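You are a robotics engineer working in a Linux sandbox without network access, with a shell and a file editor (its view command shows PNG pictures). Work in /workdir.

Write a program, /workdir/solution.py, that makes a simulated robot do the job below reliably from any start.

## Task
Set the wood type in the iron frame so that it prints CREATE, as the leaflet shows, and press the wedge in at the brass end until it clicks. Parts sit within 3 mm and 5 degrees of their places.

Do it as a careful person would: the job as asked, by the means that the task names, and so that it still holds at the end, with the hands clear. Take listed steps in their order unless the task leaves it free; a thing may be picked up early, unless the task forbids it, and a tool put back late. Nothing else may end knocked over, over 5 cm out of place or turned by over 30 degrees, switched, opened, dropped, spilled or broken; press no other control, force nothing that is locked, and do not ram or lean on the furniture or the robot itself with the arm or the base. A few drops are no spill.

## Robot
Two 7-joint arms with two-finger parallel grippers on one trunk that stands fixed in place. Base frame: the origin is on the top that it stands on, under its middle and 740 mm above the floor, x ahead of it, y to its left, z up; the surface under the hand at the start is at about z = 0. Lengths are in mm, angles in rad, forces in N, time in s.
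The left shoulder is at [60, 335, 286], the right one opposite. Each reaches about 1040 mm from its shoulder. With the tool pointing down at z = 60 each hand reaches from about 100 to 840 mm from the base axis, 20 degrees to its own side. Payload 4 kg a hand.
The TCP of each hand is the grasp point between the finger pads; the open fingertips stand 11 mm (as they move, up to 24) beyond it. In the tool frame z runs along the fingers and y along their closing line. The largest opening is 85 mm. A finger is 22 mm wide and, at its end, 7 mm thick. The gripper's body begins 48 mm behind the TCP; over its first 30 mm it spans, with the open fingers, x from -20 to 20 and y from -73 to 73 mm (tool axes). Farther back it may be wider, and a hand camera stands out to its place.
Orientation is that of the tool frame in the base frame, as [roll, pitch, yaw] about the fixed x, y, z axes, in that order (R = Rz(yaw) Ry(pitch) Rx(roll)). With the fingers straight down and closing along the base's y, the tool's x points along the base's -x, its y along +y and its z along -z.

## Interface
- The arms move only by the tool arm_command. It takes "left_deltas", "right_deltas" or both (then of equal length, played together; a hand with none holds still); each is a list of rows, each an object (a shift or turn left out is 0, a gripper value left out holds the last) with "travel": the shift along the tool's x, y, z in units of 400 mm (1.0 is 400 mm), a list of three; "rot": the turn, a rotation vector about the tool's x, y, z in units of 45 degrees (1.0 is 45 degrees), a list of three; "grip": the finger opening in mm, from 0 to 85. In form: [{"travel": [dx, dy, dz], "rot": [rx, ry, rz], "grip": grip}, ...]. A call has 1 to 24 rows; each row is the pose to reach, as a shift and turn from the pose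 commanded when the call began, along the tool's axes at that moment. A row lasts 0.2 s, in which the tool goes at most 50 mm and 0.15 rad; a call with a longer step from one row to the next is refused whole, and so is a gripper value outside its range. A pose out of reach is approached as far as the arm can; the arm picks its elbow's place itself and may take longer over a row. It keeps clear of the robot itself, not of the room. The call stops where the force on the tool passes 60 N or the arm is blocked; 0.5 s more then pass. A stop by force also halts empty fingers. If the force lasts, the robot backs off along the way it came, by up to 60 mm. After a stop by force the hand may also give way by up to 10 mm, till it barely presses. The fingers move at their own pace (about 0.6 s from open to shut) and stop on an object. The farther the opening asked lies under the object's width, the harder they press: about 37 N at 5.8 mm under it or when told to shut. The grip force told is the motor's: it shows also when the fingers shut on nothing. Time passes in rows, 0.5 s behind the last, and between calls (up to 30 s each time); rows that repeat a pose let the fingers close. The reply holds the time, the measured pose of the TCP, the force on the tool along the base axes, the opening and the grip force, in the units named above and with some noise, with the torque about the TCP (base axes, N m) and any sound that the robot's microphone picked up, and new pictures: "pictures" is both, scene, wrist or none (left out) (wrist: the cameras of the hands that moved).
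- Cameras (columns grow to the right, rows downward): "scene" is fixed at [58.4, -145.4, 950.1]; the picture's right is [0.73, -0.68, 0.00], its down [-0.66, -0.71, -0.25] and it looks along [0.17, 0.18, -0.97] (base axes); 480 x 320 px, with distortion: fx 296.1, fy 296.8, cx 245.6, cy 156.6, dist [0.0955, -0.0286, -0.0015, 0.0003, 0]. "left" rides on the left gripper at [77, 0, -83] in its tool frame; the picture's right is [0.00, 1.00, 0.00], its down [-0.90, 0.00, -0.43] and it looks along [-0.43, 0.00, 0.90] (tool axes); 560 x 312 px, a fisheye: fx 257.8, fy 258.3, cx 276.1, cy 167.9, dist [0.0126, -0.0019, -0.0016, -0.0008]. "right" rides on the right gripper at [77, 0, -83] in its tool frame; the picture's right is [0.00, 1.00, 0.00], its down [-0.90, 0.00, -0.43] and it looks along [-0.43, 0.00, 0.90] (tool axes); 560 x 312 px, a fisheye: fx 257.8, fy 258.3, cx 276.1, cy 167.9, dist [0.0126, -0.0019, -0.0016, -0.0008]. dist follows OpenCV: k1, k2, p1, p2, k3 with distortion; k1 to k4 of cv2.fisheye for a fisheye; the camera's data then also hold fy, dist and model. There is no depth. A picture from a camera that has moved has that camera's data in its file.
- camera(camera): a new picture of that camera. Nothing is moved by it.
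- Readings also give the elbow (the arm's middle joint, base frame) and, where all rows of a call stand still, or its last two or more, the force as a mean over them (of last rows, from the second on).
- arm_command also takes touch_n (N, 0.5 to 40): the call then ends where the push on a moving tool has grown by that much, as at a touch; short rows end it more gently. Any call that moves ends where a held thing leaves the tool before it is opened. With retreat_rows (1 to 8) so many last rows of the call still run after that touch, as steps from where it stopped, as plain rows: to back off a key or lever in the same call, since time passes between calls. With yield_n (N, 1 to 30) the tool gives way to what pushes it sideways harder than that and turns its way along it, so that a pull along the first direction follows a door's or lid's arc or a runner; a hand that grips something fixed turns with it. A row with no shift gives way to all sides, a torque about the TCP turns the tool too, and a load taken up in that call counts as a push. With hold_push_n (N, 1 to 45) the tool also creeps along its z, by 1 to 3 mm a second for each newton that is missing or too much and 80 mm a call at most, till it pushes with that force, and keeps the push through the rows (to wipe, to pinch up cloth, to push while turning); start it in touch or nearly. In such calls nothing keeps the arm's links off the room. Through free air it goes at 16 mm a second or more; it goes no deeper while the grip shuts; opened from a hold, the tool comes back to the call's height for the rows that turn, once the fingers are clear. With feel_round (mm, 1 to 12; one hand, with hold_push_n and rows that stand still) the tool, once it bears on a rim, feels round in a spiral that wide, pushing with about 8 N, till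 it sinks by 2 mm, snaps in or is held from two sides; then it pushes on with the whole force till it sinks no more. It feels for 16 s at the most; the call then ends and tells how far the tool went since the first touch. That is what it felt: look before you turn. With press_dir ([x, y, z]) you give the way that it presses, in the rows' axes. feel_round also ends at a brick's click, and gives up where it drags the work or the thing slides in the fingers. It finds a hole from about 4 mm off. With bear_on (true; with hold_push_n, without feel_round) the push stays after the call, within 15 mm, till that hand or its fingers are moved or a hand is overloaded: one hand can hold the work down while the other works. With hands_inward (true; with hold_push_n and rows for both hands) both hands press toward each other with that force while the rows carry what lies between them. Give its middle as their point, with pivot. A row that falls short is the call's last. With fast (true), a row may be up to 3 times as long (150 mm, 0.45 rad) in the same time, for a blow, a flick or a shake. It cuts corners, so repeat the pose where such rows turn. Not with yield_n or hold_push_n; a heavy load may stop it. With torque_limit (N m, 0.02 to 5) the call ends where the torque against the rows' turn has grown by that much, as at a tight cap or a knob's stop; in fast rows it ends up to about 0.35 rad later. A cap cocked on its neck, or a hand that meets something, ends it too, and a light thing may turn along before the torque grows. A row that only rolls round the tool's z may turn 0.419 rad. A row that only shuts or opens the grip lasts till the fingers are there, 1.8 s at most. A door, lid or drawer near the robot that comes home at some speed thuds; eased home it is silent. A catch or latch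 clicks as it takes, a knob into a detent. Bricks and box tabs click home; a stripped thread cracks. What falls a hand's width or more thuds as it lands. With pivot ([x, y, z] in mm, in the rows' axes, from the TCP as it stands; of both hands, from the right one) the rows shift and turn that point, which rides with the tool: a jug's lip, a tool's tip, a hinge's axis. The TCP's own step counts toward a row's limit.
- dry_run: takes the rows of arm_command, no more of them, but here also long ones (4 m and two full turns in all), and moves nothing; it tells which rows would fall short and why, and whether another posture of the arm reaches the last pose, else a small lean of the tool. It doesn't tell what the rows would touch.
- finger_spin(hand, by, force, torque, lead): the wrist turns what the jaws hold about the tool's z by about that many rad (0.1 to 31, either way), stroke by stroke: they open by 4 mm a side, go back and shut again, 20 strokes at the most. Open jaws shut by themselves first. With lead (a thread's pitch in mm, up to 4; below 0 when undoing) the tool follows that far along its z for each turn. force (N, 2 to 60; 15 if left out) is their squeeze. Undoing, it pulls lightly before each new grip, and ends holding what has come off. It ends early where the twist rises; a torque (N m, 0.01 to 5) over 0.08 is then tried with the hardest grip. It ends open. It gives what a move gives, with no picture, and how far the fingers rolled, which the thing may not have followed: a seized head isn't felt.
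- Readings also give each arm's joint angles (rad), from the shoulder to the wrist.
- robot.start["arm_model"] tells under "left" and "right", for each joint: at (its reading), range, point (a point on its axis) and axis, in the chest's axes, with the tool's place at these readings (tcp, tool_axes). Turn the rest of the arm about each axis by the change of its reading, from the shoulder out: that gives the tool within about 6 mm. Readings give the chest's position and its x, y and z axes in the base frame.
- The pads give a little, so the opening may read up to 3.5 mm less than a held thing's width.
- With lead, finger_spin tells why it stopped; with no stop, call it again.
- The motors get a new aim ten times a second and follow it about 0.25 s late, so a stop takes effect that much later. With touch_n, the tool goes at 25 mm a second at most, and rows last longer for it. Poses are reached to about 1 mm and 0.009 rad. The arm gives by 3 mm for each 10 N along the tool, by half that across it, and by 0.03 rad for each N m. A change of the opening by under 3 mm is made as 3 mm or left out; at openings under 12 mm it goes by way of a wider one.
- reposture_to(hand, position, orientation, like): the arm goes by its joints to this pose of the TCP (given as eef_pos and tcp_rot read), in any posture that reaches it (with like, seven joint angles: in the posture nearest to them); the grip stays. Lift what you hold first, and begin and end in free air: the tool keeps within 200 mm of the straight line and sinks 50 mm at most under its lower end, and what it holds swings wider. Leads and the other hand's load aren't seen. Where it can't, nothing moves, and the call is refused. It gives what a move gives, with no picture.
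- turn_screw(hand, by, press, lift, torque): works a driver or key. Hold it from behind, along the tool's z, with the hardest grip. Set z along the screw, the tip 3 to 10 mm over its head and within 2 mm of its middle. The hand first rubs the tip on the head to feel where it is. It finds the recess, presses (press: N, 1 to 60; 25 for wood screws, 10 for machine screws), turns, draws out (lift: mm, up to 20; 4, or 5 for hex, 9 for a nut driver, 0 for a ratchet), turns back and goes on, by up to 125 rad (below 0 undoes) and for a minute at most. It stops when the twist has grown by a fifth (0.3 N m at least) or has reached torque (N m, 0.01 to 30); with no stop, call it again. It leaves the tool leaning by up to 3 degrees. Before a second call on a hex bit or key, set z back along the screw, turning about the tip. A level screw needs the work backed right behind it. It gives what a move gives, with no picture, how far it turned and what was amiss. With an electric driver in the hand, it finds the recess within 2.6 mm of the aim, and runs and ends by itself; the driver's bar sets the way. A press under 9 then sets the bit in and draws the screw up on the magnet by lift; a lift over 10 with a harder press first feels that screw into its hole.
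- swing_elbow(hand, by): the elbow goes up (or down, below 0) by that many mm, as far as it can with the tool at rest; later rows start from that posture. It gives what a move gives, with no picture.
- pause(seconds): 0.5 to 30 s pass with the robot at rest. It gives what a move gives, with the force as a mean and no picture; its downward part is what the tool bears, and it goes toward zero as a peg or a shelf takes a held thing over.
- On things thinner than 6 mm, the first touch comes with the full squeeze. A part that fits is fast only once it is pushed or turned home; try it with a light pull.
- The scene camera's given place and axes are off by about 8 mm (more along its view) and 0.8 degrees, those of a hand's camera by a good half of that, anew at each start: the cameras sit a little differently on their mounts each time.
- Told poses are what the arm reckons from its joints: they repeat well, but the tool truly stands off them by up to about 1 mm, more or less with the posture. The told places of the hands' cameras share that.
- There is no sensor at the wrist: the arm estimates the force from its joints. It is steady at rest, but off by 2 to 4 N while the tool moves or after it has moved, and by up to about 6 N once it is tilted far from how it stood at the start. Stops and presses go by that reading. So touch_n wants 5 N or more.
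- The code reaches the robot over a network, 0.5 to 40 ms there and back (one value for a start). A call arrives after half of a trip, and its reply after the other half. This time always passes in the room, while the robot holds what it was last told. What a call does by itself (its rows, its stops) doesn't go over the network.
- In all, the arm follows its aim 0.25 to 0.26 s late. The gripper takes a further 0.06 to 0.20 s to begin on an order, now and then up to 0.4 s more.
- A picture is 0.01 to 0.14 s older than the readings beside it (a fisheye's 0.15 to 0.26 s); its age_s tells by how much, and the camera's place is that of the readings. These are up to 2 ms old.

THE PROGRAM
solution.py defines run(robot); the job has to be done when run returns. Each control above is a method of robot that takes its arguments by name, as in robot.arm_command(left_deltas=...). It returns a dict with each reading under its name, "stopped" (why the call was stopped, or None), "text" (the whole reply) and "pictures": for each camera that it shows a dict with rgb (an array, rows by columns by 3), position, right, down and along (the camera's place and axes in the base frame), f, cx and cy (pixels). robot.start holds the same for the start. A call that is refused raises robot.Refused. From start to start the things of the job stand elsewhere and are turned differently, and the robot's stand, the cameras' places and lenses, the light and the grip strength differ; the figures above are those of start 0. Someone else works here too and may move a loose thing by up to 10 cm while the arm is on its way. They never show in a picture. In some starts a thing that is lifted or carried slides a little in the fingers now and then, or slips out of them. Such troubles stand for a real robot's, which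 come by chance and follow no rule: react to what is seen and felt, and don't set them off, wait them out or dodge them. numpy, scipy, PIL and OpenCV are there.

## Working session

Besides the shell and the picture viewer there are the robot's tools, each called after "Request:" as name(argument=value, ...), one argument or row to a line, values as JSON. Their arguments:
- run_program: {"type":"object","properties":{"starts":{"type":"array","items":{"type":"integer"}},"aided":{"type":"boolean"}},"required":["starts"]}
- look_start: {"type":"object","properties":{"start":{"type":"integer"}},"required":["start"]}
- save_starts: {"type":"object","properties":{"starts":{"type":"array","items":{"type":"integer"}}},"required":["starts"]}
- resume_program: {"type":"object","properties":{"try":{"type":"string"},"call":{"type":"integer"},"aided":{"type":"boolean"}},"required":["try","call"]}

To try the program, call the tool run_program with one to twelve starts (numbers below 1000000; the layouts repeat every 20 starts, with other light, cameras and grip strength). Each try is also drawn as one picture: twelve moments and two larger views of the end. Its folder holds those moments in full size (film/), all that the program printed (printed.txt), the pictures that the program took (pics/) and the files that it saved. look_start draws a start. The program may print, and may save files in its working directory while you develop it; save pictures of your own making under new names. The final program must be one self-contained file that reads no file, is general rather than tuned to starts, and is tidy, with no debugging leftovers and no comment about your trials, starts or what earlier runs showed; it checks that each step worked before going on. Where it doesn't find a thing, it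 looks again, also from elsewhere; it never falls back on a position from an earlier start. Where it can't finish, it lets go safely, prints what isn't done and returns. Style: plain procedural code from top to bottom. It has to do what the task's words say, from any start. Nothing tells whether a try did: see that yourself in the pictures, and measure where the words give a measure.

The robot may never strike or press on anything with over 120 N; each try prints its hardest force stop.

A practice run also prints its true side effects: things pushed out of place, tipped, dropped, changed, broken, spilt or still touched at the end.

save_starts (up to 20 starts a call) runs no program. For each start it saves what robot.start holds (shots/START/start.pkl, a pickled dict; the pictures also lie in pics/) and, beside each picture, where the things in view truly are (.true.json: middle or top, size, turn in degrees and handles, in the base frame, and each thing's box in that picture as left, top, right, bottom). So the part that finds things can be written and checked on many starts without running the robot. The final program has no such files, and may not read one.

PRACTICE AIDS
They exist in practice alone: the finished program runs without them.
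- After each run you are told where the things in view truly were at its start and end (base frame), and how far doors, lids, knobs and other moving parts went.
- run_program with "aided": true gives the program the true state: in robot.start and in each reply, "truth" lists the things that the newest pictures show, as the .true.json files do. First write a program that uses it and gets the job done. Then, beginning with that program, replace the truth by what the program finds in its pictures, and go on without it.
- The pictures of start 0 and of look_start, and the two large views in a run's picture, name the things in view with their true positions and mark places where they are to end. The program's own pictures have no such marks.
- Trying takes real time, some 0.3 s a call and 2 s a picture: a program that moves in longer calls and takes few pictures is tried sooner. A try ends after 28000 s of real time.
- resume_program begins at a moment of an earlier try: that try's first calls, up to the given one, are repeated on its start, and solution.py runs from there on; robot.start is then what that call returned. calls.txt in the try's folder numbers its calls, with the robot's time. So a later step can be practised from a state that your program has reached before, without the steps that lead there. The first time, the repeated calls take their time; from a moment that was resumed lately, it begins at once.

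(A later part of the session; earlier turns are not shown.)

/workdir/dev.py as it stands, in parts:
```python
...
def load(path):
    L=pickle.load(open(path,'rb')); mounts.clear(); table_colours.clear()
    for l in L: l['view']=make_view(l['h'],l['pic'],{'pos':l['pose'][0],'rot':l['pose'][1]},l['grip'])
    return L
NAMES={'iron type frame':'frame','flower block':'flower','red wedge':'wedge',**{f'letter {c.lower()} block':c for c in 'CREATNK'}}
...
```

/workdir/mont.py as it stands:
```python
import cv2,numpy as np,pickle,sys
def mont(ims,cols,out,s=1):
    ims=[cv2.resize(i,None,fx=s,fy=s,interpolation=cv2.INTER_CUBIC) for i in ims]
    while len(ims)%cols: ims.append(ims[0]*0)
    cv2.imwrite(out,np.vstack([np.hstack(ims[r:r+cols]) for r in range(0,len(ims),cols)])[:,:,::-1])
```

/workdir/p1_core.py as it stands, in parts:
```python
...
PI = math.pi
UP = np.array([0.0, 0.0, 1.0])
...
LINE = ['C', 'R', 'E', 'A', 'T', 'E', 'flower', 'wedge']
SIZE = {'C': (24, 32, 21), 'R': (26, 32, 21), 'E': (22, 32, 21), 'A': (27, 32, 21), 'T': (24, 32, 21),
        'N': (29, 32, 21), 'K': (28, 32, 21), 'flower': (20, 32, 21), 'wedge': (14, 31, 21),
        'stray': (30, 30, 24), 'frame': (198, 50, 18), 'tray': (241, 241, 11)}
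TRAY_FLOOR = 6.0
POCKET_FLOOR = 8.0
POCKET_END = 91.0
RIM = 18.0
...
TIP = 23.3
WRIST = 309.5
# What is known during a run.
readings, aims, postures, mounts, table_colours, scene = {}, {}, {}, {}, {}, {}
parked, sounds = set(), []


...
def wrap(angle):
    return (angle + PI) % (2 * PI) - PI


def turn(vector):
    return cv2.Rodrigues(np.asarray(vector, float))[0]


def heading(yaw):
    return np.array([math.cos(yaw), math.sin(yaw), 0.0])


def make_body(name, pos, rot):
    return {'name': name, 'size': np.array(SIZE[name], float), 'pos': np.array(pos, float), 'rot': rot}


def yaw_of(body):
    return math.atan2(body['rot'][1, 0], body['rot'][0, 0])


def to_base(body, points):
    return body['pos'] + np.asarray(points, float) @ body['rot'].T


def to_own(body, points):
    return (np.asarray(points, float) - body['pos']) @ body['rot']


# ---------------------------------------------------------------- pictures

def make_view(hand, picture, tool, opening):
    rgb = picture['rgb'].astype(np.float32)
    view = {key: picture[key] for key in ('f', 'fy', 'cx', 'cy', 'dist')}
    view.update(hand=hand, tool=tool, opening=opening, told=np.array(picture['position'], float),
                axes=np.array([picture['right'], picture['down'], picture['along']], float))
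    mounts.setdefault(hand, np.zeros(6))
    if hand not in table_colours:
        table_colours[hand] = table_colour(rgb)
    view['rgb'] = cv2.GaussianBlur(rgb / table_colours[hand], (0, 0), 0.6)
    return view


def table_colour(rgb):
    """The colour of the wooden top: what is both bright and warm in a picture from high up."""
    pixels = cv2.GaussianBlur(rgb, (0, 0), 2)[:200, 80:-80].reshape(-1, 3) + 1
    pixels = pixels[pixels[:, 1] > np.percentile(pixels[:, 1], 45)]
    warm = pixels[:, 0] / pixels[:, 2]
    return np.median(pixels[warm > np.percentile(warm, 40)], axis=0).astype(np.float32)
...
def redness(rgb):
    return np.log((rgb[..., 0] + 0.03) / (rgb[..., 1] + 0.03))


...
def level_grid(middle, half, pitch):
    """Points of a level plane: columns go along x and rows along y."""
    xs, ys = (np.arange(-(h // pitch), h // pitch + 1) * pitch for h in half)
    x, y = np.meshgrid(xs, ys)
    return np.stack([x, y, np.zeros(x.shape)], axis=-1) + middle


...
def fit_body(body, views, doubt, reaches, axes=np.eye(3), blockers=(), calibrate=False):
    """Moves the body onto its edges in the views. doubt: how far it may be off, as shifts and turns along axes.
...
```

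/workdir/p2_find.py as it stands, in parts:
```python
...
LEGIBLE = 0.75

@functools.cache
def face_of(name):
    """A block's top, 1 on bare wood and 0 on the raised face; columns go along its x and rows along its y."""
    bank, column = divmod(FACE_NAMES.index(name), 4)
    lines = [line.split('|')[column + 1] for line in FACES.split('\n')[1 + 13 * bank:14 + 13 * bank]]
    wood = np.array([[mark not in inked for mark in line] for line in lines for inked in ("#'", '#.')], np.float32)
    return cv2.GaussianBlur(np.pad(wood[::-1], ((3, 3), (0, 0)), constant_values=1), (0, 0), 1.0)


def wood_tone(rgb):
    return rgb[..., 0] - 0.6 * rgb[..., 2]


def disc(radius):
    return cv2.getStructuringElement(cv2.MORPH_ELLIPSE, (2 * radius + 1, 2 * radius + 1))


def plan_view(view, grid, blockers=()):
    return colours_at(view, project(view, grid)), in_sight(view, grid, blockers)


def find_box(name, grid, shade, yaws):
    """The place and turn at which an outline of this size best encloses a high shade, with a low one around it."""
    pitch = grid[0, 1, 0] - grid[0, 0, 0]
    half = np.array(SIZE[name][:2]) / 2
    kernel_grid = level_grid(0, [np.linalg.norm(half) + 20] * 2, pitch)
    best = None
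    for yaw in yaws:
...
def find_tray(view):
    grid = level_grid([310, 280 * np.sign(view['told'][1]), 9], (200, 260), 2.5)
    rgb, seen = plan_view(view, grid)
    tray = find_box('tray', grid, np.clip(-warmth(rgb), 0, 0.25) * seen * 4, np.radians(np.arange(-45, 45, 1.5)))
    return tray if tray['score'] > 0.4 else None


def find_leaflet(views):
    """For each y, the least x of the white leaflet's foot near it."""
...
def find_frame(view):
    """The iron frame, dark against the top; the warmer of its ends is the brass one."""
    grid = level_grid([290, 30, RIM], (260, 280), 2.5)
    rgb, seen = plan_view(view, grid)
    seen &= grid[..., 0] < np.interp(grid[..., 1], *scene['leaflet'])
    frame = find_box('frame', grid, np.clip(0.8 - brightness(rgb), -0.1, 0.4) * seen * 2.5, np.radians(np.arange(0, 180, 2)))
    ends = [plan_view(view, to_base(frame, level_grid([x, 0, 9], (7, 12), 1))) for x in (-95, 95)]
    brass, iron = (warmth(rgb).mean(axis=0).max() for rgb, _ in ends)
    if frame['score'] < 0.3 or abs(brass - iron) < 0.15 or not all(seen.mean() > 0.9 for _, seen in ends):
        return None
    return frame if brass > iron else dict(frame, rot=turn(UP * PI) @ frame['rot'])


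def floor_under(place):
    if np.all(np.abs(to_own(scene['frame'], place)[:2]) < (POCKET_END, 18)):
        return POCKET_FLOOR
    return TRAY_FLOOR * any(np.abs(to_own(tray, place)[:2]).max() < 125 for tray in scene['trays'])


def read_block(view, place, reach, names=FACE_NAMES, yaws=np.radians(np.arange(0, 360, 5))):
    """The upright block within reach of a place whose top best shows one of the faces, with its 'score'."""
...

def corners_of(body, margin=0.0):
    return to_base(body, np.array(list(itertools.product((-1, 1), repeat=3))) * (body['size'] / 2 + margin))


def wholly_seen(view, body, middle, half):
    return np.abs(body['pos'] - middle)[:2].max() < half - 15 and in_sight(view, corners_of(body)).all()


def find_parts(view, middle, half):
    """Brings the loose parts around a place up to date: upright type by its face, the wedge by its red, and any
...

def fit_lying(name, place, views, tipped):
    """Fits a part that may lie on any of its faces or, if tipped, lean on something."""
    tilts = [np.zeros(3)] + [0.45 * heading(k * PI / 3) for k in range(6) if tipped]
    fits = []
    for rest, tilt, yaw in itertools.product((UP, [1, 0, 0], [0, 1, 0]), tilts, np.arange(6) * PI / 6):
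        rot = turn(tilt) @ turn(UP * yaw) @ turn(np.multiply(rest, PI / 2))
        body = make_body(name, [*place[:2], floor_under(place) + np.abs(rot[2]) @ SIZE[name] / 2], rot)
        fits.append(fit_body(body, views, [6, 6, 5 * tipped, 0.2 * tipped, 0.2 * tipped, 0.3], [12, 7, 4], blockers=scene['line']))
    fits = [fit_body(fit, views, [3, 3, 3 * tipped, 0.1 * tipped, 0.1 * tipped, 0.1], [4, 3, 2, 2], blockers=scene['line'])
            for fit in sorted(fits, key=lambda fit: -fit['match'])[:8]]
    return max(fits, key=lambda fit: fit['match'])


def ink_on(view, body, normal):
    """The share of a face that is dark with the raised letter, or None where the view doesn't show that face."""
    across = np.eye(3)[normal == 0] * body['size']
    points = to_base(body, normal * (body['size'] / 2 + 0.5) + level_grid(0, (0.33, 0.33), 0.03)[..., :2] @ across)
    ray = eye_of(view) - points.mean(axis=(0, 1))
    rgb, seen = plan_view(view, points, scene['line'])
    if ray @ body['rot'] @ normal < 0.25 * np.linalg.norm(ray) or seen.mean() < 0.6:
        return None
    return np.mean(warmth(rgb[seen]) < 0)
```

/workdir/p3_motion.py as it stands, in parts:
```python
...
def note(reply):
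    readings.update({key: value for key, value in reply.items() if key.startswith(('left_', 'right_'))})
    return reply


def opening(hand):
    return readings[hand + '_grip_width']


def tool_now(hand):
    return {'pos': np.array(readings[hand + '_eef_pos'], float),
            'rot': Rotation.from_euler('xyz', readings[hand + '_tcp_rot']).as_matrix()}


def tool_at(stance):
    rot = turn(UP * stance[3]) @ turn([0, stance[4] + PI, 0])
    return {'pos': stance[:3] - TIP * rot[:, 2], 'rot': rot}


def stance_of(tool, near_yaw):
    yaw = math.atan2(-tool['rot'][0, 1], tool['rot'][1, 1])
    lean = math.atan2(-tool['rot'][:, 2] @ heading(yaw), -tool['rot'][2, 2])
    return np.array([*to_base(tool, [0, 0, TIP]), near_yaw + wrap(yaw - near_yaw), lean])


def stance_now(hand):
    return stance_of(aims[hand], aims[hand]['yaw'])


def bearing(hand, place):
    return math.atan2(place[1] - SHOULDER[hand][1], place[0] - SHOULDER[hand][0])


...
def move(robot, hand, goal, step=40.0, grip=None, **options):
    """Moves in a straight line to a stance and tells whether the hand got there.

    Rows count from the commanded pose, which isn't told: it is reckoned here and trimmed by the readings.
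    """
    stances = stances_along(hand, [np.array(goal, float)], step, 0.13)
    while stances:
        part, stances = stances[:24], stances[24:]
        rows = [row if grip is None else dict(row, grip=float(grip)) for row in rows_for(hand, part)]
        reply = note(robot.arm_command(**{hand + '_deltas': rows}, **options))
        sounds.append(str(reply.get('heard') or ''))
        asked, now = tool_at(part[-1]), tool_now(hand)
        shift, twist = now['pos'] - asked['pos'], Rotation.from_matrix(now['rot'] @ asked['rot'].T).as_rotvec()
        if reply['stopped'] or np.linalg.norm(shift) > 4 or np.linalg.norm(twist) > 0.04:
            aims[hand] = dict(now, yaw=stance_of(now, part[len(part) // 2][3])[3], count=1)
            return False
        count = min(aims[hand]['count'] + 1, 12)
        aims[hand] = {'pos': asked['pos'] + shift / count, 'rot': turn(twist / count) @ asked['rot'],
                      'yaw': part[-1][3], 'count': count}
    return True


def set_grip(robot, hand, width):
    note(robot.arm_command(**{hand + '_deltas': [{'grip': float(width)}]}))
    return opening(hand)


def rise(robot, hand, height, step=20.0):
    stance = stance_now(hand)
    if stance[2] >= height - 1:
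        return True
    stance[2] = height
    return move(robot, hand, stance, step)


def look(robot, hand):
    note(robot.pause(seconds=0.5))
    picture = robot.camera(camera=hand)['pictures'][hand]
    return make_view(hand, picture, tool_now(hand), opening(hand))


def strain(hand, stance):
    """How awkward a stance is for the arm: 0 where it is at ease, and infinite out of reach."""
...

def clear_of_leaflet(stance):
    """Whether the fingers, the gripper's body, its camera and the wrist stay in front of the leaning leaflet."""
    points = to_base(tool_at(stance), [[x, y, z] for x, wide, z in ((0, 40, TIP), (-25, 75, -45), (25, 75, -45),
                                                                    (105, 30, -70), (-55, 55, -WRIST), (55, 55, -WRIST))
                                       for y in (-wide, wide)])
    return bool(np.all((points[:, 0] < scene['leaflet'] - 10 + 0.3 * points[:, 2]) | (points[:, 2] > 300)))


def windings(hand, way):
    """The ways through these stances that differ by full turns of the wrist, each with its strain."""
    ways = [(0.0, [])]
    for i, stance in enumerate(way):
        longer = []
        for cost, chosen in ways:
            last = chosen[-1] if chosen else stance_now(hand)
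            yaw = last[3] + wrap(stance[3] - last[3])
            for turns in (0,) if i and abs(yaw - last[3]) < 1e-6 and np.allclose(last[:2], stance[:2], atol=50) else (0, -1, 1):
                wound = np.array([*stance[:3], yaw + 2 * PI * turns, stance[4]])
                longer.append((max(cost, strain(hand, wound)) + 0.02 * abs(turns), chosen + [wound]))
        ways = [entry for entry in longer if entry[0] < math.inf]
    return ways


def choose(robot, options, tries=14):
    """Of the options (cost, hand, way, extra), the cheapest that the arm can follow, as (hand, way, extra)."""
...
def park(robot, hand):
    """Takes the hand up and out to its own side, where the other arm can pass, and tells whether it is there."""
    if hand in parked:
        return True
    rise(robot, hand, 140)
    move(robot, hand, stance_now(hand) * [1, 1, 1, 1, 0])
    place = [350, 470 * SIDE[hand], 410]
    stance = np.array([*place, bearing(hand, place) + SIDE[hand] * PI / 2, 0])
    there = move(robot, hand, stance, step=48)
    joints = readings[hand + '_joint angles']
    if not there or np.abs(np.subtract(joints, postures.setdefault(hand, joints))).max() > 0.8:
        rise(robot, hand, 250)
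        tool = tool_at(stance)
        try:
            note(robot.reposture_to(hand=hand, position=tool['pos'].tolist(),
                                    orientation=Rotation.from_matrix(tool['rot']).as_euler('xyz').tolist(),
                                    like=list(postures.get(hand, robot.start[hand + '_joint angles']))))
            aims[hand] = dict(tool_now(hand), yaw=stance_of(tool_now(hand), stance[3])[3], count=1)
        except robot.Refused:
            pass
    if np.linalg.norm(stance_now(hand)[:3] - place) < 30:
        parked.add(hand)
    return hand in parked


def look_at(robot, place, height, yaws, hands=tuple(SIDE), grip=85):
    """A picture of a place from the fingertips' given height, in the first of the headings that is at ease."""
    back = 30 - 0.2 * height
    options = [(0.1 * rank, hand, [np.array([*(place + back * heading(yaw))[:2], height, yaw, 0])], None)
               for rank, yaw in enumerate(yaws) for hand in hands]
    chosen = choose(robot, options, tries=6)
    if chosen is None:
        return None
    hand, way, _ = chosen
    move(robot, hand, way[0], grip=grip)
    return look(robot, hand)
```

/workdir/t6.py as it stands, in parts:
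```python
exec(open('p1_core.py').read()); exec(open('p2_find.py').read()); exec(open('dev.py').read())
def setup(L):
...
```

View /workdir/tmp/a.png

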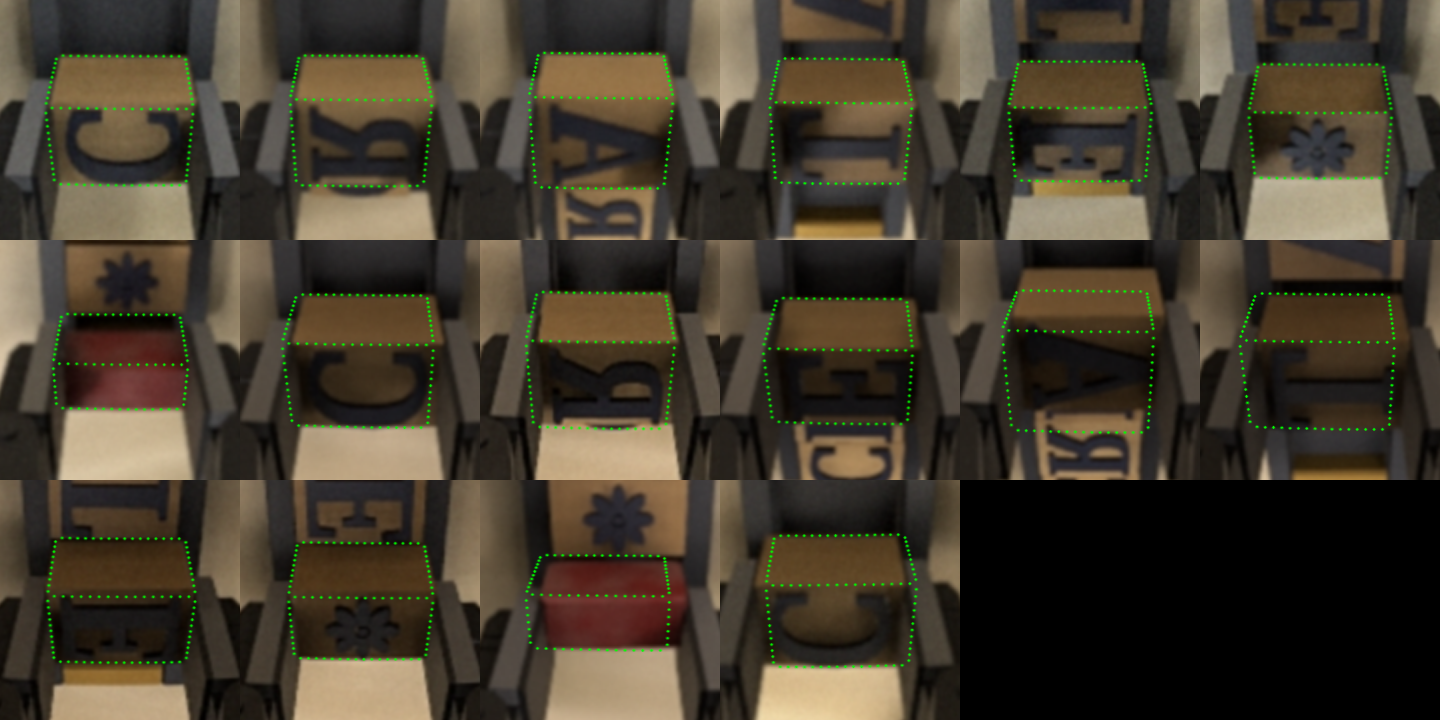

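```bash
cd /workdir && python - <<'E'
s=open('p1_core.py').read()
s=s.replace("""readings, aims, postures, mounts, table_colours, scene = {}, {}, {}, {}, {}, {}
parked, sounds = set(), []
""","""readings, aims, postures, offsets, mounts, table_colours, scene = {}, {}, {}, {}, {}, {}, {}
parked, sounds = set(), []
""")
s=s.replace("""    return (np.asarray(points, float) - body['pos']) @ body['rot']
""","""    return (np.asarray(points, float) - body['pos']) @ body['rot']


def relative_to(carrier, body):
    return dict(body, pos=to_own(carrier, body['pos']), rot=carrier['rot'].T @ body['rot'])


def carried_by(carrier, body):
    return dict(body, pos=to_base(carrier, body['pos']), rot=carrier['rot'] @ body['rot'])


def turned_round(body):
    return dict(body, rot=turn(UP * PI) @ body['rot'])


def corners_of(body):
    return to_base(body, np.array(list(itertools.product((-0.5, 0.5), repeat=3))) * body['size'])


def top_of(body):
    return corners_of(body)[:, 2].max()
""")
s=s.replace("told=np.array(picture['position'], float),","told=picture['position'] + offsets[hand],")
s=s.replace("""    mounts.setdefault(hand, np.zeros(6))
""","")
open('p1_core.py','w').write(s)

s=open('p2_find.py').read()
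a=s.index('def corners_of'); b=s.index('def wholly_seen'); s=s[:a]+s[b:]
s=s.replace("else dict(frame, rot=turn(UP * PI) @ frame['rot'])","else turned_round(frame)")
a=s.index('def fit_lying'); b=s.index('def ink_on')
s=s[:a]+'''def fit_lying(name, place, views, lifts):
    """Fits a part that may lie on any of its faces, or lean on something or lie on it, higher by one of the lifts."""
    tilts = [np.zeros(3)] + [0.45 * heading(k * PI / 3) for k in range(6)]
    fits = []
    for lift, rest, tilt, yaw in itertools.product(lifts, np.eye(3) * PI / 2, tilts, np.arange(6) * PI / 6):
        rot = turn(tilt) @ turn(UP * yaw) @ turn(rest)
        body = make_body(name, [*place[:2], floor_under(place) + lift + np.abs(rot[2]) @ SIZE[name] / 2], rot)
        fits.append(fit_body(body, views, [6, 6, 5, 0.2, 0.2, 0.3], [12, 7, 4]))
    fits = [fit_body(fit, views, [3, 3, 3, 0.1, 0.1, 0.1], [4, 3, 2, 2]) for fit in sorted(fits, key=lambda fit: -fit['match'])[:8]]
    return max(fits, key=lambda fit: fit['match'])


def read_together(place, views):
    """The block whose face several views agree on, at whatever height it stands."""
    best, most = None, 1.2
    for height in np.arange(10.5, 46, 3):
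        reads = [read_block(view, np.array([*place[:2], height]), 14) for view in views]
        reads = [read for read in reads if read['score'] > LEGIBLE - 0.1 and all(
            read['name'] != seated['name'] or np.linalg.norm(read['pos'] - seated['pos']) > 8 for seated in scene['line'])]
        for read in reads:
            alike = [other for other in reads if other['name'] == read['name'] and np.linalg.norm(other['pos'] - read['pos']) < 7]
            middle = np.mean([other['pos'] for other in alike], axis=0)
            agreement = sum(other['score'] * math.exp(-np.sum((other['pos'] - middle) ** 2) / 40) for other in alike)
            if agreement > most:
                best, most = dict(read, pos=middle), agreement
    return best


'''+s[b:]
s=s.replace('''    """The share of a face that is dark with the raised letter, or None where the view doesn't show that face."""''','''    """The share of one side of a block that is dark with its raised face, as far as the view shows that side."""''').replace('''seen.mean() < 0.6:
        return None''','''seen.mean() < 0.6:
        return 0.0''')
s+='''

def place_frame(frame):
    scene['line'] = [carried_by(frame, relative_to(scene['frame'], part)) for part in scene['line']]
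    scene['frame'] = frame


def slot_of(index):
    """Where along the frame a part of the line sits when the line is closed up."""
    return POCKET_END - sum(SIZE[name][0] + 0.1 for name in LINE[:index]) - SIZE[LINE[index]][0] / 2


def seated_at(name, along):
    return carried_by(scene['frame'], make_body(name, [along, 0, POCKET_FLOOR + 10.5 - RIM / 2], np.eye(3)))


def read_line(view):
    """The parts that stand in their places in the frame, counted from the iron end up to the first that doesn't."""
    line = []
    for index, name in enumerate(LINE):
        part = seated_at(name, slot_of(index))
        if name == 'wedge':
            rgb, _ = plan_view(view, to_base(part, level_grid([-1, 0, 11], (4, 12), 1)))
            good = np.mean(redness(rgb) > 0.3) > 0.9
        else:
            read = read_block(view, part['pos'], 6, [name], yaw_of(part) + np.radians([-3, 0, 3]))
            along, aside, _ = to_own(part, read['pos'])
            good = read['score'] > LEGIBLE and -3.5 < along < 2.5 and abs(aside) < 2.5
            part = seated_at(name, slot_of(index) + along)
        if not good:
            break
        line.append(part)
    return line
'''
open('p2_find.py','w').write(s)

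s=open('p3_motion.py').read()
s=s.replace("{'pos': np.array(readings[hand + '_eef_pos'], float),","{'pos': readings[hand + '_eef_pos'] + offsets[hand],")
s=s.replace('''def stance_now(hand):''','''def stance_holding(held, body, near_yaw):
    """The stance in which what is held (told in the tool's axes) stands like the body."""
    rot = body['rot'] @ held['rot'].T
    return stance_of({'pos': body['pos'] - rot @ held['pos'], 'rot': rot}, near_yaw)


def at_height(stance, height):
    return np.array([*stance[:2], height, *stance[3:]])


def aim_at_reading(hand, near_yaw):
    aims[hand] = dict(tool_now(hand), yaw=stance_of(tool_now(hand), near_yaw)[3], count=1)


def stance_now(hand):''')
s=s.replace("aims[hand] = dict(now, yaw=stance_of(now, part[len(part) // 2][3])[3], count=1)","aim_at_reading(hand, part[len(part) // 2][3])")
s=s.replace("aims[hand] = dict(tool_now(hand), yaw=stance_of(tool_now(hand), stance[3])[3], count=1)","aim_at_reading(hand, stance[3])")
s=s.replace('''    stance = stance_now(hand)
    if stance[2] >= height - 1:
        return True
    stance[2] = height
    return move(robot, hand, stance, step)
''','''    for _ in range(2):
        if stance_now(hand)[2] < height - 1:
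            move(robot, hand, at_height(stance_now(hand), height), step)
''')
a=s.index('def clear_of_leaflet'); b=s.index('def windings')
s=s[:a]+'''@functools.cache
def hand_shape(gap):
    """Points on the fingers, their links, the gripper's body, its camera and the wrist, in the tool's axes."""
    pieces = [((-11, 0, 11), (gap / 2 + 1, gap / 2 + 7), (TIP - 10, TIP)), ((-14, 14), (gap / 2, gap / 2 + 22), (-10,)),
              ((-20, 20), (0, 25, 50, 73), (-48,)), ((-45, 45), (0, 22, 45), (-140, -110, -80)),
              ((60, 105), (0, 30), (-70,)), ((-55, 55), (55,), (-WRIST,))]
    return np.array([[x, side * y, z] for piece in pieces for x, y, z in itertools.product(*piece) for side in (-1, 1)])


def clear_of_leaflet(stance):
    x, y, z = to_base(tool_at(stance), hand_shape(85)).T
    return bool(np.all((x < np.interp(y, *scene['leaflet']) - 12 + 0.3 * z) | (z > 300)))


def obstructed(points, part):
    """Whether any of the points lies in the top, a tray, the frame or any part but this one."""
    for body in (scene['frame'], *scene['line'], *scene['parts']):
        if body is not part and np.all(np.abs(to_own(body, points)) < body['size'] / 2 + 1.5, axis=-1).any():
            return True
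    for tray in scene['trays']:
        outward = np.abs(to_own(tray, points))[:, :2].max(axis=-1)
        if np.any((outward < 129) & (points[:, 2] < np.where(outward > 116, 12.5, TRAY_FLOOR + 2))):
            return True
    return points[:, 2].min() < 2


'''+s[b:]
s=s.replace('''    hand, way, _ = chosen
    move(robot, hand, way[0], grip=grip)
    return look(robot, hand)''','''    hand, way, _ = chosen
    rise(robot, hand, min(height, 70))
    move(robot, hand, way[0], grip=85)
    return look(robot, hand)''').replace("hands=tuple(SIDE), grip=85)","hands=tuple(SIDE))")
open('p3_motion.py','w').write(s)

s=open('dev.py').read()
s=s.replace("mounts.clear(); table_colours.clear()","table_colours.clear(); mounts.update({h:np.zeros(6) for h in SIDE}); offsets.update({h:np.zeros(3) for h in SIDE})")
s=s.replace("    for l in L: l['view']=make_view(l['h'],l['pic'],{'pos':l['pose'][0],'rot':l['pose'][1]},l['grip'])\n","    for l in L: offsets[l['h']]=l.get('offset',np.zeros(3)); l['view']=make_view(l['h'],l['pic'],{'pos':l['pose'][0],'rot':l['pose'][1]},l['grip'])\n")
open('dev.py','w').write(s)
E
cat > p4_job.py <<'E'


# ---------------------------------------------------------------- looking round

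def survey(robot):
    """Finds the trays and the leaflet from high above each side, and returns the pictures."""
    views, scene['trays'] = [], []
    for hand in SIDE:
        rise(robot, hand, 330)
        for aside in (170, 240, 310):
            move(robot, hand, [300, aside * SIDE[hand], 330, SIDE[hand] * PI / 2, 0], grip=85)
            views.append(look(robot, hand))
            tray = find_tray(views[-1])
            if tray:
                scene['trays'].append(dict(tray, view=views[-1]))
                break
    scene['leaflet'] = find_leaflet(views)
    return views


def locate_frame(robot):
    """Looks for the frame from high up, from one side after another."""
    for place, yaw in itertools.product(([290, 40], [290, 150], [290, -70]), (PI / 2, -PI / 2)):
        view = look_at(robot, np.array([*place, 0]), 270, [yaw, yaw + 0.4, yaw - 0.4])
        frame = view and find_frame(view)
        if frame:
            place_frame(frame)
            return True
    return False


def calibrate(robot, hand):
    """Fits the mount of a hand's camera, and the frame with it, to pictures of the frame from its four sides."""
    frame, views = scene['frame'], []
    yaws = [yaw_of(frame) + k * PI / 2 for k in range(4)]
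    for k in sorted(range(4), key=lambda k: SIDE[hand] * (yaws[k] - bearing(hand, frame['pos'])) % (2 * PI)):
        ahead, height = (0, 100) if k % 2 else (45, 60)
        views.append(look_at(robot, frame['pos'] + ahead * heading(yaws[k]), height, yaws[k] + np.array([0, 0.4, -0.4]), [hand]))
    views, fits = [view for view in views if view], []
    if len(views) < 3:
        return None
    for shift in itertools.product((0, -6, 6), (0, -6, 6), (0,)):
        mounts[hand] = np.zeros(6)
        fit = fit_body(dict(frame, pos=frame['pos'] + shift), views, [10, 10, 0, 0, 0, 0.1], [24, 16, 10, 6, 4, 3, 3], calibrate=True)
        fits.append(dict(fit, mount=mounts[hand]))
        if fit['match'] > 0.9:
            break
    best = max(fits, key=lambda fit: fit['match'])
    mounts[hand] = best['mount'] * (best['match'] > 0.75)
    return best if best['match'] > 0.75 else None


def get_bearings(robot):
    """Finds the frame and calibrates both cameras. Each arm reckons its place a little off: the first one's counts."""
    views, first = survey(robot), None
    for hand in SIDE:
        frame = calibrate(robot, hand) if first else None
        for _ in range(3):
            frame = frame or (locate_frame(robot) and calibrate(robot, hand))
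        if not frame:
            return False
        if first and np.linalg.norm(first['pos'] - frame['pos']) < 5:
            offsets[hand] = first['pos'] - frame['pos']
            aims[hand]['pos'] += offsets[hand]
        else:
            first = scene['frame'] = frame
    scene['trays'] = [find_tray(tray['view']) or tray for tray in scene['trays']]
    scene['leaflet'] = find_leaflet(views)
    return True


def check_line(robot):
    """Looks at the frame and reads what stands in it, and what lies on and around it."""
    for attempt in range(3):
        yaw = yaw_of(scene['frame']) + PI / 2
        view = look_at(robot, scene['frame']['pos'], 110, yaw + np.roll([0, PI, 0.5, PI + 0.5, -0.5, PI - 0.5], -attempt))
        if view:
            frame = fit_body(scene['frame'], [view], [6, 6, 0, 0, 0, 0.06], [16, 10, 6, 3, 2, 2], blockers=scene['line'])
            if frame['match'] > 0.55:
                place_frame(frame)
                scene['line'] = read_line(view)
                scene['parts'] = [part for part in scene['parts']
                                  if all(np.linalg.norm(part['pos'] - seated['pos']) > 10 for seated in scene['line'])]
                find_parts(view, frame['pos'], 150)
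                return True
        locate_frame(robot)
    return False


def search(robot, name):
    """Looks over the trays and the top around them, from ever other sides, until the part or a stray shows."""
    places = [tray['pos'] for tray in scene['trays']] + [np.array([x, y, 0]) for y in (40, 300, -240, 480, -420) for x in (220, 380)]
    for yaw, place in itertools.product((PI / 2, -PI / 2), places):
        yaw *= np.sign(place[1])
        view = look_at(robot, place, 190, yaw + np.array([0, 0.6, -0.6, PI / 2, -PI / 2]))
        if view and any(part['name'] in (name, 'stray') for part in find_parts(view, place, 190)):
            return


def examine(robot, part, name):
    """Works out from all round how a part lies, taking it for the named one unless its face tells otherwise.

    The result's 'face' is the side that belongs on top.
    """
    place, views = part['pos'], []
    for yaw in np.arange(4) * PI / 2 + scene['luck'].uniform(0, PI / 2):
        views.append(look_at(robot, place, 75, yaw + np.array([0, 0.4, -0.4])))
    views = [view for view in views if view]
    if len(views) < 2:
        return None
    read = name != 'wedge' and read_together(place, views)
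    if read:
        return dict(fit_body(read, views, [1.5, 1.5, 2, 0.15, 0.15, 0.05], [5, 3, 2]), face=UP)
    near = [body for body in (scene['frame'], *scene['line'], *scene['parts']) if body is not part
            and np.all(np.abs(to_own(body, place))[:2] < body['size'][:2] / 2 + 12)]
    body = fit_lying(name, place, views, (0, 12, 23) if near else (0,))
    if body['match'] < 0.3:
        return None
    if name == 'wedge':
        return dict(body, face=UP * np.sign(body['rot'][2, 2] + 1e-9))
    sides = [sign * axis for axis in np.eye(3)[[2, 0]] for sign in (1, -1)]
    for side in sides:
        outward = body['rot'] @ side
        if max(ink_on(view, body, side) for view in views) < 0.25 and abs(outward[2]) < 0.75:
            yaw = math.atan2(-outward[1], -outward[0])
            view = look_at(robot, body['pos'] - 25 * heading(yaw), 60, yaw + np.array([0, 0.4, -0.4, 0.8, -0.8]))
            views += [view] if view else []
        if max(ink_on(view, body, side) for view in views) > 0.25:
            return dict(body, face=side)
    return dict(body, face=min(sides, key=lambda side: body['rot'][2] @ side))


# ---------------------------------------------------------------- planning a grasp

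def carry_height():
    return max([31, *map(top_of, scene['parts'])]) + 20


def grasp_of(part, axis, flip, lean, shift=0.0):
    """A stance that takes the part across one of its axes, as deep as there is room, and the opening to come with."""
    closing, width = part['rot'][:, axis], part['size'][axis]
    stance = np.array([*to_base(part, [shift, 0, 0]), math.atan2(closing[1], closing[0]) - PI / 2 + flip, lean])
    along = tool_at(stance)['rot'][:, 2]
    for gap, depth in itertools.product((width + 16, width + 7), (2.5, 1, -1, -3, -5)):
        tried = np.array([*(stance[:3] + depth * along), *stance[3:]])
        if not obstructed(to_base(tool_at(tried), hand_shape(gap)), part):
            return tried, gap
    return None, None


def plan_setting(robot, part):
    """The best way to take an upright part straight to its place, held towards the brass end to spare its neighbour."""
    slot, options = slot_of(len(scene['line'])), []
    variants = [part, turned_round(part)] if part['name'] in ('flower', 'wedge') else [part]
    scene['parts'].remove(part)
    for body, flip, lean in itertools.product(variants, (0, PI), (0, 0.12, -0.12)):
        grasp, gap = grasp_of(body, 1, flip, lean, -max(0, 13.5 - part['size'][0] / 2))
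        if grasp is not None:
            held = relative_to(tool_at(grasp), body)
            goal = stance_holding(held, seated_at(part['name'], slot), 0)
            way = [at_height(grasp, grasp[2] + 51), grasp, at_height(grasp, carry_height()), at_height(goal, carry_height()), goal]
            cost = 8 * abs(lean) + (slot if flip else -slot) / 150 + scene['luck'].uniform(0, scene['setbacks'])
            options += [(cost, hand, way, (held, gap)) for hand in SIDE]
    scene['parts'].append(part)
    return choose(robot, options)


def free_spots(part):
    """Level places with room around them, nearest first."""
    ring = level_grid([0, 0, 2.5], (48, 48), 8).reshape(-1, 3)
    spots = sorted(level_grid([310, 30, 0], (100, 400), 20).reshape(-1, 3), key=lambda spot: np.linalg.norm(spot - part['pos']))
    chosen = []
    for spot in spots:
        spot[2] = floor_under(spot)
        if all(np.linalg.norm(spot - other) > 45 for other in chosen) and not obstructed(spot + ring, part):
            chosen.append(spot)
    return chosen[:14]


def plan_moving(robot, part):
    """The best way to set a part down flat on a free place, turning its face upwards as far as one grasp can."""
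    turnings = []
    for axis, flip, lean in itertools.product(range(3), (0, PI), (0, 0.15, -0.17, -0.44)):
        grasp, gap = grasp_of(part, axis, flip, lean) if abs(part['rot'][2, axis]) < 0.6 else (None, None)
        for new_lean in (0, 0.15, -0.17, -0.44, 0.45, 0.8, 1.05) if grasp is not None else ():
            held = relative_to(tool_at(grasp), part)
            upward = carried_by(tool_at(np.array([*grasp[:4], new_lean])), held)['rot'][2]
            level, raised = np.abs(upward).max(), round(1 - upward @ part['face'] * 0.8 / np.abs(upward).max())
            if level > 0.88:
                cost = 4 * raised + 6 * (1 - level) + abs(lean) + abs(new_lean) / 2 + 6 * abs(part['rot'][2, axis])
                turnings.append((cost, grasp, gap, held, new_lean, np.abs(upward) @ part['size'] / 2))
    turnings.sort(key=lambda turning: turning[0])
    options, spots, height = [], free_spots(part), carry_height() + 20
    for cost, grasp, gap, held, lean, half_height in turnings[:6] + [t for t in turnings[6:] if abs(t[4]) < 0.2][:8]:
        for spot, hand, swing in itertools.product(spots, SIDE, (0, -0.3, 0.3) if lean > 0.5 else (0, -1.5, 1.5)):
            goal = np.array([0, 0, 0, bearing(hand, spot) + PI + swing, lean])
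            goal[:3] = spot + half_height * UP - carried_by(tool_at(goal), held)['pos']
            if strain(hand, goal + [0, 0, 0, 2 * PI * min(SIDE[hand], 0), 0]) < math.inf and not obstructed(
                    to_base(tool_at(goal), hand_shape(gap)) + 2 * UP, part):
                way = [at_height(grasp, grasp[2] + 51), grasp, at_height(grasp, height), at_height(goal, height), goal]
                extra = np.linalg.norm(spot - part['pos']) / 400 + abs(swing) / 5 + scene['luck'].uniform(0, 0.3 + scene['setbacks'])
                options.append((cost + extra, hand, way, (held, gap)))
    return choose(robot, sorted(options, key=lambda option: option[0])[:600], tries=40)


# ---------------------------------------------------------------- handling the parts

def holds(hand, held):
    return abs(opening(hand) - np.abs(held['rot'][1]) @ held['size']) < 4.5


def let_go(robot, hand, gap):
    set_grip(robot, hand, gap)
    rise(robot, hand, carry_height() + 20)


def pick(robot, hand, way, held, gap, part):
    """Checks from just above that the part is still there, and lifts it. Returns the stance that took it."""
    rise(robot, hand, carry_height() + 10)
    if not move(robot, hand, at_height(way[0], max(way[0][2], carry_height() + 10)), grip=gap):
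        return None
    view, expected = look(robot, hand), carried_by(tool_at(way[1]), held)
    if part['name'] != 'wedge' and expected['rot'][2] @ part['face'] > 0.97 and part['face'][2] == 1:
        seen = read_block(view, expected['pos'], 10, [part['name']], yaw_of(expected) + np.radians(np.arange(-12, 13, 3)))
        there = seen['score'] > LEGIBLE
        seen = fit_body(seen, [view], [1, 1, 0, 0, 0, 0.03], [3, 2, 2])
    else:
        seen = fit_body(expected, [view], [2, 2, 0, 0, 0, 0.03], [6, 4, 2, 2])
        there = seen['match'] > 0.5 * part['match']
    if not there:
        return None
    grasp = np.array([*to_base(seen, to_own(expected, way[1][:3])), *way[1][3:]])
    grasp[3] += Rotation.from_matrix(seen['rot'] @ expected['rot'].T).as_rotvec()[2]
    if move(robot, hand, at_height(grasp, grasp[2] + 25), step=15, touch_n=12) and move(robot, hand, grasp, step=3, touch_n=10):
        set_grip(robot, hand, gap - 28)
        if holds(hand, held):
            scene['parts'].remove(part)
            move(robot, hand, at_height(grasp, way[2][2]), step=12)
            return grasp
    let_go(robot, hand, gap)
    return None


def put_down(robot, hand, held, gap, goal):
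    """Carries the part over a place, lowers it until it bears, and lets go."""
    if move(robot, hand, at_height(goal, stance_now(hand)[2]), step=25) and holds(hand, held):
        if move(robot, hand, at_height(goal, goal[2] + 8), step=5, touch_n=8):
            move(robot, hand, at_height(goal, goal[2] - 1), step=1, touch_n=5)
    if holds(hand, held):
        rise(robot, hand, stance_now(hand)[2] + 1.1)
    let_go(robot, hand, gap)


def seat(robot, hand, held):
    """Lowers the held part into the frame a little short of its place, slides it home and lets go."""
    index, name, yaw = len(scene['line']), held['name'], stance_now(hand)[3]
    slot = slot_of(index)
    clearance = 5 + (slot_of(index - 1) - to_own(scene['frame'], scene['line'][-1]['pos'])[0] if index else 0)

    def stance(along, aside, foot):
        body = seated_at(name, along)
        goal = stance_holding(held, dict(body, pos=to_base(body, [0, aside, foot - POCKET_FLOOR])), yaw)
        return at_height(goal, max(goal[2], RIM + 1.5 + 11 * abs(goal[4])))

    above = corners_of(carried_by(aims[hand], held))[:, 2].min()
    for aside in (0, 0.8, -0.8, 1.6, -1.6):
        if not (move(robot, hand, stance(slot - clearance, 0, above), step=25) and holds(hand, held)):
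            return False
        view = look(robot, hand)
        part = fit_body(carried_by(view['tool'], held), [dict(view, opening=view['opening'] + 8)], [3, 1.5, 0, 0, 0, 0],
                        [9, 6, 4, 3, 2], axes=view['tool']['rot'])
        frame = fit_body(scene['frame'], [view], [1.5, 3, 0, 0, 0, 0.02], [10, 6, 4, 2, 2], axes=scene['frame']['rot'],
                         blockers=[part, *scene['line']])
        if frame['match'] < 0.5 or not holds(hand, held):
            return False
        place_frame(frame)
        held = dict(held, pos=relative_to(view['tool'], part)['pos']) if part['match'] > 0.3 else held
        along = slot - clearance
        lowered = move(robot, hand, stance(along, aside, 36), step=10) and move(robot, hand, stance(along, aside, RIM + 5), step=3, touch_n=8)
        if lowered and name == 'wedge':
            move(robot, hand, stance(slot + 2, aside, RIM + 5), step=1, touch_n=6)
            along = to_own(scene['frame'], carried_by(tool_now(hand), held)['pos'])[0] - 1
            move(robot, hand, stance(along, aside, RIM + 5), step=1)
        if lowered and holds(hand, held):
            move(robot, hand, stance(along, aside, POCKET_FLOOR + 3.5), step=1.5, touch_n=8)
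        if not holds(hand, held):
            return False
        foot = corners_of(carried_by(tool_now(hand), held))[:, 2].min()
        if foot < RIM - 3:
            if name != 'wedge':
                move(robot, hand, stance(slot + 0.7, aside, max(foot, POCKET_FLOOR + 3.5)), step=1.2, touch_n=8)
            let_go(robot, hand, 42)
            scene['line'].append(seated_at(name, slot))
            return True
        rise(robot, hand, stance(along, 0, above)[2], step=10)
        clearance += 1
    return False


def look_again(robot, place):
    view = look_at(robot, place, 150, scene['luck'].uniform(0, PI / 2) + np.arange(4) * PI / 2)
    if view:
        find_parts(view, place, 170)


def next_part(robot, name):
    """What lies in the frame out of turn comes first, then the named part, then whatever might be that part."""
    for attempt in range(2):
        in_the_way = [part for part in scene['parts'] if np.all(np.abs(to_own(scene['frame'], part['pos']))[:2] < (108, 36))]
        in_the_way.sort(key=lambda part: (part['name'] != 'stray', to_own(scene['frame'], part['pos'])[0]))
        fitting = [part for kind in (name, 'stray') for part in scene['parts'] if part['name'] == kind]
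        if in_the_way or fitting:
            return (in_the_way + fitting)[0]
        if attempt == 0:
            search(robot, name)
    return None


def advance(robot):
    """One step towards the next part of the line: sets it, or rights it, or clears its way. Tells whether it went well."""
    name = LINE[len(scene['line'])]
    found = next_part(robot, name)
    if found is None:
        return False
    if found['name'] in ('stray', 'wedge') or scene['setbacks']:
        part = examine(robot, found, name if found['name'] == 'stray' else found['name'])
    else:
        part = dict(found, face=UP)
    scene['parts'].remove(found)
    if part is None:
        look_again(robot, found['pos'])
        return False
    if part['face'][2] < 0:
        part = dict(part, rot=part['rot'] @ turn([0, PI, 0]), face=UP)
    upright = part['face'][2] == 1 and part['rot'][2, 2] > 0.99
    if upright:
        part['rot'] = turn(UP * yaw_of(part))
    scene['parts'].append(part)
    setting = upright and part['name'] == name and plan_setting(robot, part)
    plan = setting or plan_moving(robot, part)
    if not plan:
        return False
    hand, way, (held, gap) = plan
    grasp = pick(robot, hand, way, held, gap, part)
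    done = False
    if grasp is not None and holds(hand, held):
        done = setting and move(robot, hand, way[3], step=25) and seat(robot, hand, held)
        if not done and holds(hand, held):
            put_down(robot, hand, held, gap, grasp if setting else way[4])
            done = not setting
    if part in scene['parts']:
        scene['parts'].remove(part)
    place = stance_now(hand)[:3]
    let_go(robot, hand, max(gap, opening(hand)))
    count = len(scene['line'])
    if not (done and setting):
        look_again(robot, place)
    return check_line(robot) and done and len(scene['line']) >= count


def press_wedge(robot):
    """Presses the wedge down with shut fingers, held clear of the flower, until it clicks."""
    wedge = scene['line'][-1]
    place = to_base(wedge, [-6, 0, 0])[:2]
    chosen = choose(robot, [(0, hand, [np.array([*place, height, yaw_of(wedge) + flip, 0]) for height in (60, 28)], None)
                            for hand in SIDE for flip in (0, PI)])
    if chosen is None:
        return False
    hand, way, _ = chosen
    if not (move(robot, hand, way[0], grip=0) and move(robot, hand, at_height(way[0], 34), step=4, touch_n=8)):
        rise(robot, hand, 70)
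        return False
    sounds.clear()
    for force in (25, 36, 45):
        reply = note(robot.arm_command(**{hand + '_deltas': [{}] * 20}, hold_push_n=force))
        sounds.append(str(reply.get('heard') or ''))
        if any(sounds):
            break
    aim_at_reading(hand, way[0][3])
    rise(robot, hand, 70, step=8)
    return any(word in sound for sound in sounds for word in ('snap', 'click'))


# ---------------------------------------------------------------- the job

def set_type(robot):
    """Does the job and returns what is left undone, if anything."""
    if not get_bearings(robot):
        return 'the frame was not found, so no type is set'
    for tray in scene['trays']:
        view = look_at(robot, tray['pos'], 190, np.sign(tray['pos'][1]) * np.array([PI / 2, 2.2, 1, PI, 0]))
        if view:
            find_parts(view, tray['pos'], 190)
    for _ in range(40):
        if len(scene['line']) < len(LINE):
            went_well = advance(robot)
        else:
            went_well = press_wedge(robot)
            if check_line(robot) and went_well and len(scene['line']) == len(LINE):
                return None
            if len(scene['line']) == len(LINE) and scene['setbacks'] % 2:
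                scene['parts'].append(scene['line'].pop())
        scene['setbacks'] = 0 if went_well else scene['setbacks'] + 1
        if scene['setbacks'] > 7:
            break
        if scene['setbacks'] > 1:
            for hand in SIDE:
                park(robot, hand)
    missing = LINE[len(scene['line']):]
    return 'not set: ' + ', '.join(missing) if missing else 'the wedge has not clicked'


def run(robot):
    note(robot.start)
    parked.clear()
    for known in (postures, table_colours):
        known.clear()
    scene.update(frame=None, line=[], parts=[], setbacks=0, luck=np.random.default_rng(0))
    for hand in SIDE:
        offsets[hand], mounts[hand] = np.zeros(3), np.zeros(6)
        aim_at_reading(hand, 0)
    try:
        undone = set_type(robot)
    except robot.Refused as refusal:
        undone = f'the robot refused a move ({refusal})'
    for hand in SIDE:
        park(robot, hand)
    print(f'Not done: {undone}.' if undone else 'CREATE is set and the wedge has clicked.')
E
python - <<'E'
s=open('/workdir/p4_job.py').read()
s=s.replace("    scene['parts'].remove(part)\n    for body","    forget(part)\n    for body").replace("scene['parts'].remove(part)\n            move","forget(part)\n            move").replace("scene['parts'].remove(found)","forget(found)").replace("    if part in scene['parts']:\n        scene['parts'].remove(part)\n","    forget(part)\n")
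s=s.replace("def carry_height():","def forget(part):\n    scene['parts'] = [other for other in scene['parts'] if other is not part]\n\n\ndef carry_height():")
open('/workdir/p4_job.py','w').write(s)
E
cat > shim.py <<'E'


import pickle, sys, inspect, time
LOG=[]; TRUTH=[None]
NAMES={'iron type frame':'frame','flower block':'flower','red wedge':'wedge',**{f'letter {c.lower()} block':c for c in 'CREATNK'}}
class Spy:
    def __init__(s,r): s.r=r; s.truth=None; s.n=0
    def __getattr__(s,n):
        f=getattr(s.r,n)
        if n in('start','Refused'): return f
        def g(**k):
            out=f(**k); s.n+=1
            if out.get('truth') and n=='camera': s.truth=TRUTH[0]=out['truth']
            if n=='camera':
                h=k['camera']; t=tool_now(h)
                LOG.append(dict(tag='/'.join(x.function for x in inspect.stack(0)[2:6] if x.function!='w'),h=h,pic=out['pictures'][h],pose=(t['pos'],t['rot']),truth=out.get('truth'),grip=opening(h),J=readings[h+'_joint angles'],elbow=readings[h+'_elbow'],mount=mounts[h].copy(),offset=offsets[h].copy(),call=s.n,scene={k:scene.get(k) for k in('frame','leaflet')}|{k:[{a:b for a,b in p.items() if a!='view'} for p in scene.get(k,[])] for k in ('line','parts','trays')}))
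            if n=='reposture_to': print('    REPOSTURE',k['hand'],out.get('stopped'))
            if n=='dry_run':
                d=out.get('left hand would fall short') or out.get('right hand would fall short')
                if d: print('    dry:',list(k)[0][0],d[:110])
            elif out.get('stopped') or out.get('heard') or 'hold_push_n' in k:
                h=[a for a in SIDE if a+'_deltas' in k or k.get('hand')==a]
                print('    >#%d'%s.n,[x.function for x in inspect.stack(0)[1:4] if x.function not in('w','move')][0],h[0][0] if h else '',str(out.get('stopped')).split(': ',1)[-1][:50],out.get('heard') or '',*[out.get(a+'_eef_pos') for a in h],*[out.get(a+'_wrist_force') for a in h],k.get('hold_push_n',''))
            return out
        return g
def brief(x):
    if isinstance(x,dict) and 'size' in x:
        t='%s(%.1f %.1f %.1f %.0f°%s%s%s)'%(x['name'],*x['pos'],math.degrees(yaw_of(x)),' up%s'%x['rot'][2].round(2).tolist() if x['rot'][2,2]<.999 else '',' m%.2f'%x['match'] if 'match' in x else '',' s%.2f'%x['score'] if 'score' in x else '')
        return t+(' face%s'%x['face'] if 'face' in x else '')
    if isinstance(x,tuple) and len(x)==3: return '%s %s -> %s gap %d'%(x[0],x[1][1],x[1][-1],x[2][1])
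    if isinstance(x,list): return ' '.join(map(brief,x))
    return str(x)
def spy_on(name):
    f=globals()[name]
    def w(*a,**k):
        if name=='advance': print('STEP #%d'%a[0].n,LINE[len(scene['line'])],'pic',len(LOG),'setbacks',scene['setbacks'])
        r=f(*a,**k)
        if name=='fit_body':
            if inspect.stack(0)[1].function in('seat','pick','check_line'): print('     fit',inspect.stack(0)[1].function,r['name'],to_own(a[0],r['pos'])[:2],'%.1f° m%.2f'%(math.degrees(wrap(yaw_of(r)-yaw_of(a[0]))),r['match']))
        elif name=='read_line': print('  line',' '.join('%s%+.0f'%(p['name'][0],to_own(scene['frame'],p['pos'])[0]-slot_of(i)) for i,p in enumerate(r)))
        elif name!='find_parts' or r: print('  '+name,brief(r))
        return r
    globals()[name]=w
for _n in 'advance calibrate locate_frame examine plan_setting plan_moving pick seat press_wedge find_parts read_line fit_body search'.split(): spy_on(_n)
_run=run
def run(robot):
    np.set_printoptions(precision=1,suppress=True,linewidth=200)
    try: _run(Spy(robot))
    except Exception:
        import traceback; print(traceback.format_exc()); raise
    finally:
        pickle.dump(LOG,open('log.pkl','wb')); print('pictures',len(LOG),'cpu',round(time.process_time())); print('.'*1450)
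E
cat > mk.sh <<'E'
cat p1_core.py p2_find.py p3_motion.py p4_job.py $@ > solution.py && python -m pyflakes solution.py 2>/dev/null | head; python -c "import solution"; wc -l solution.py
E
sh mk.sh shim.py
```

```text
1200 solution.py
```

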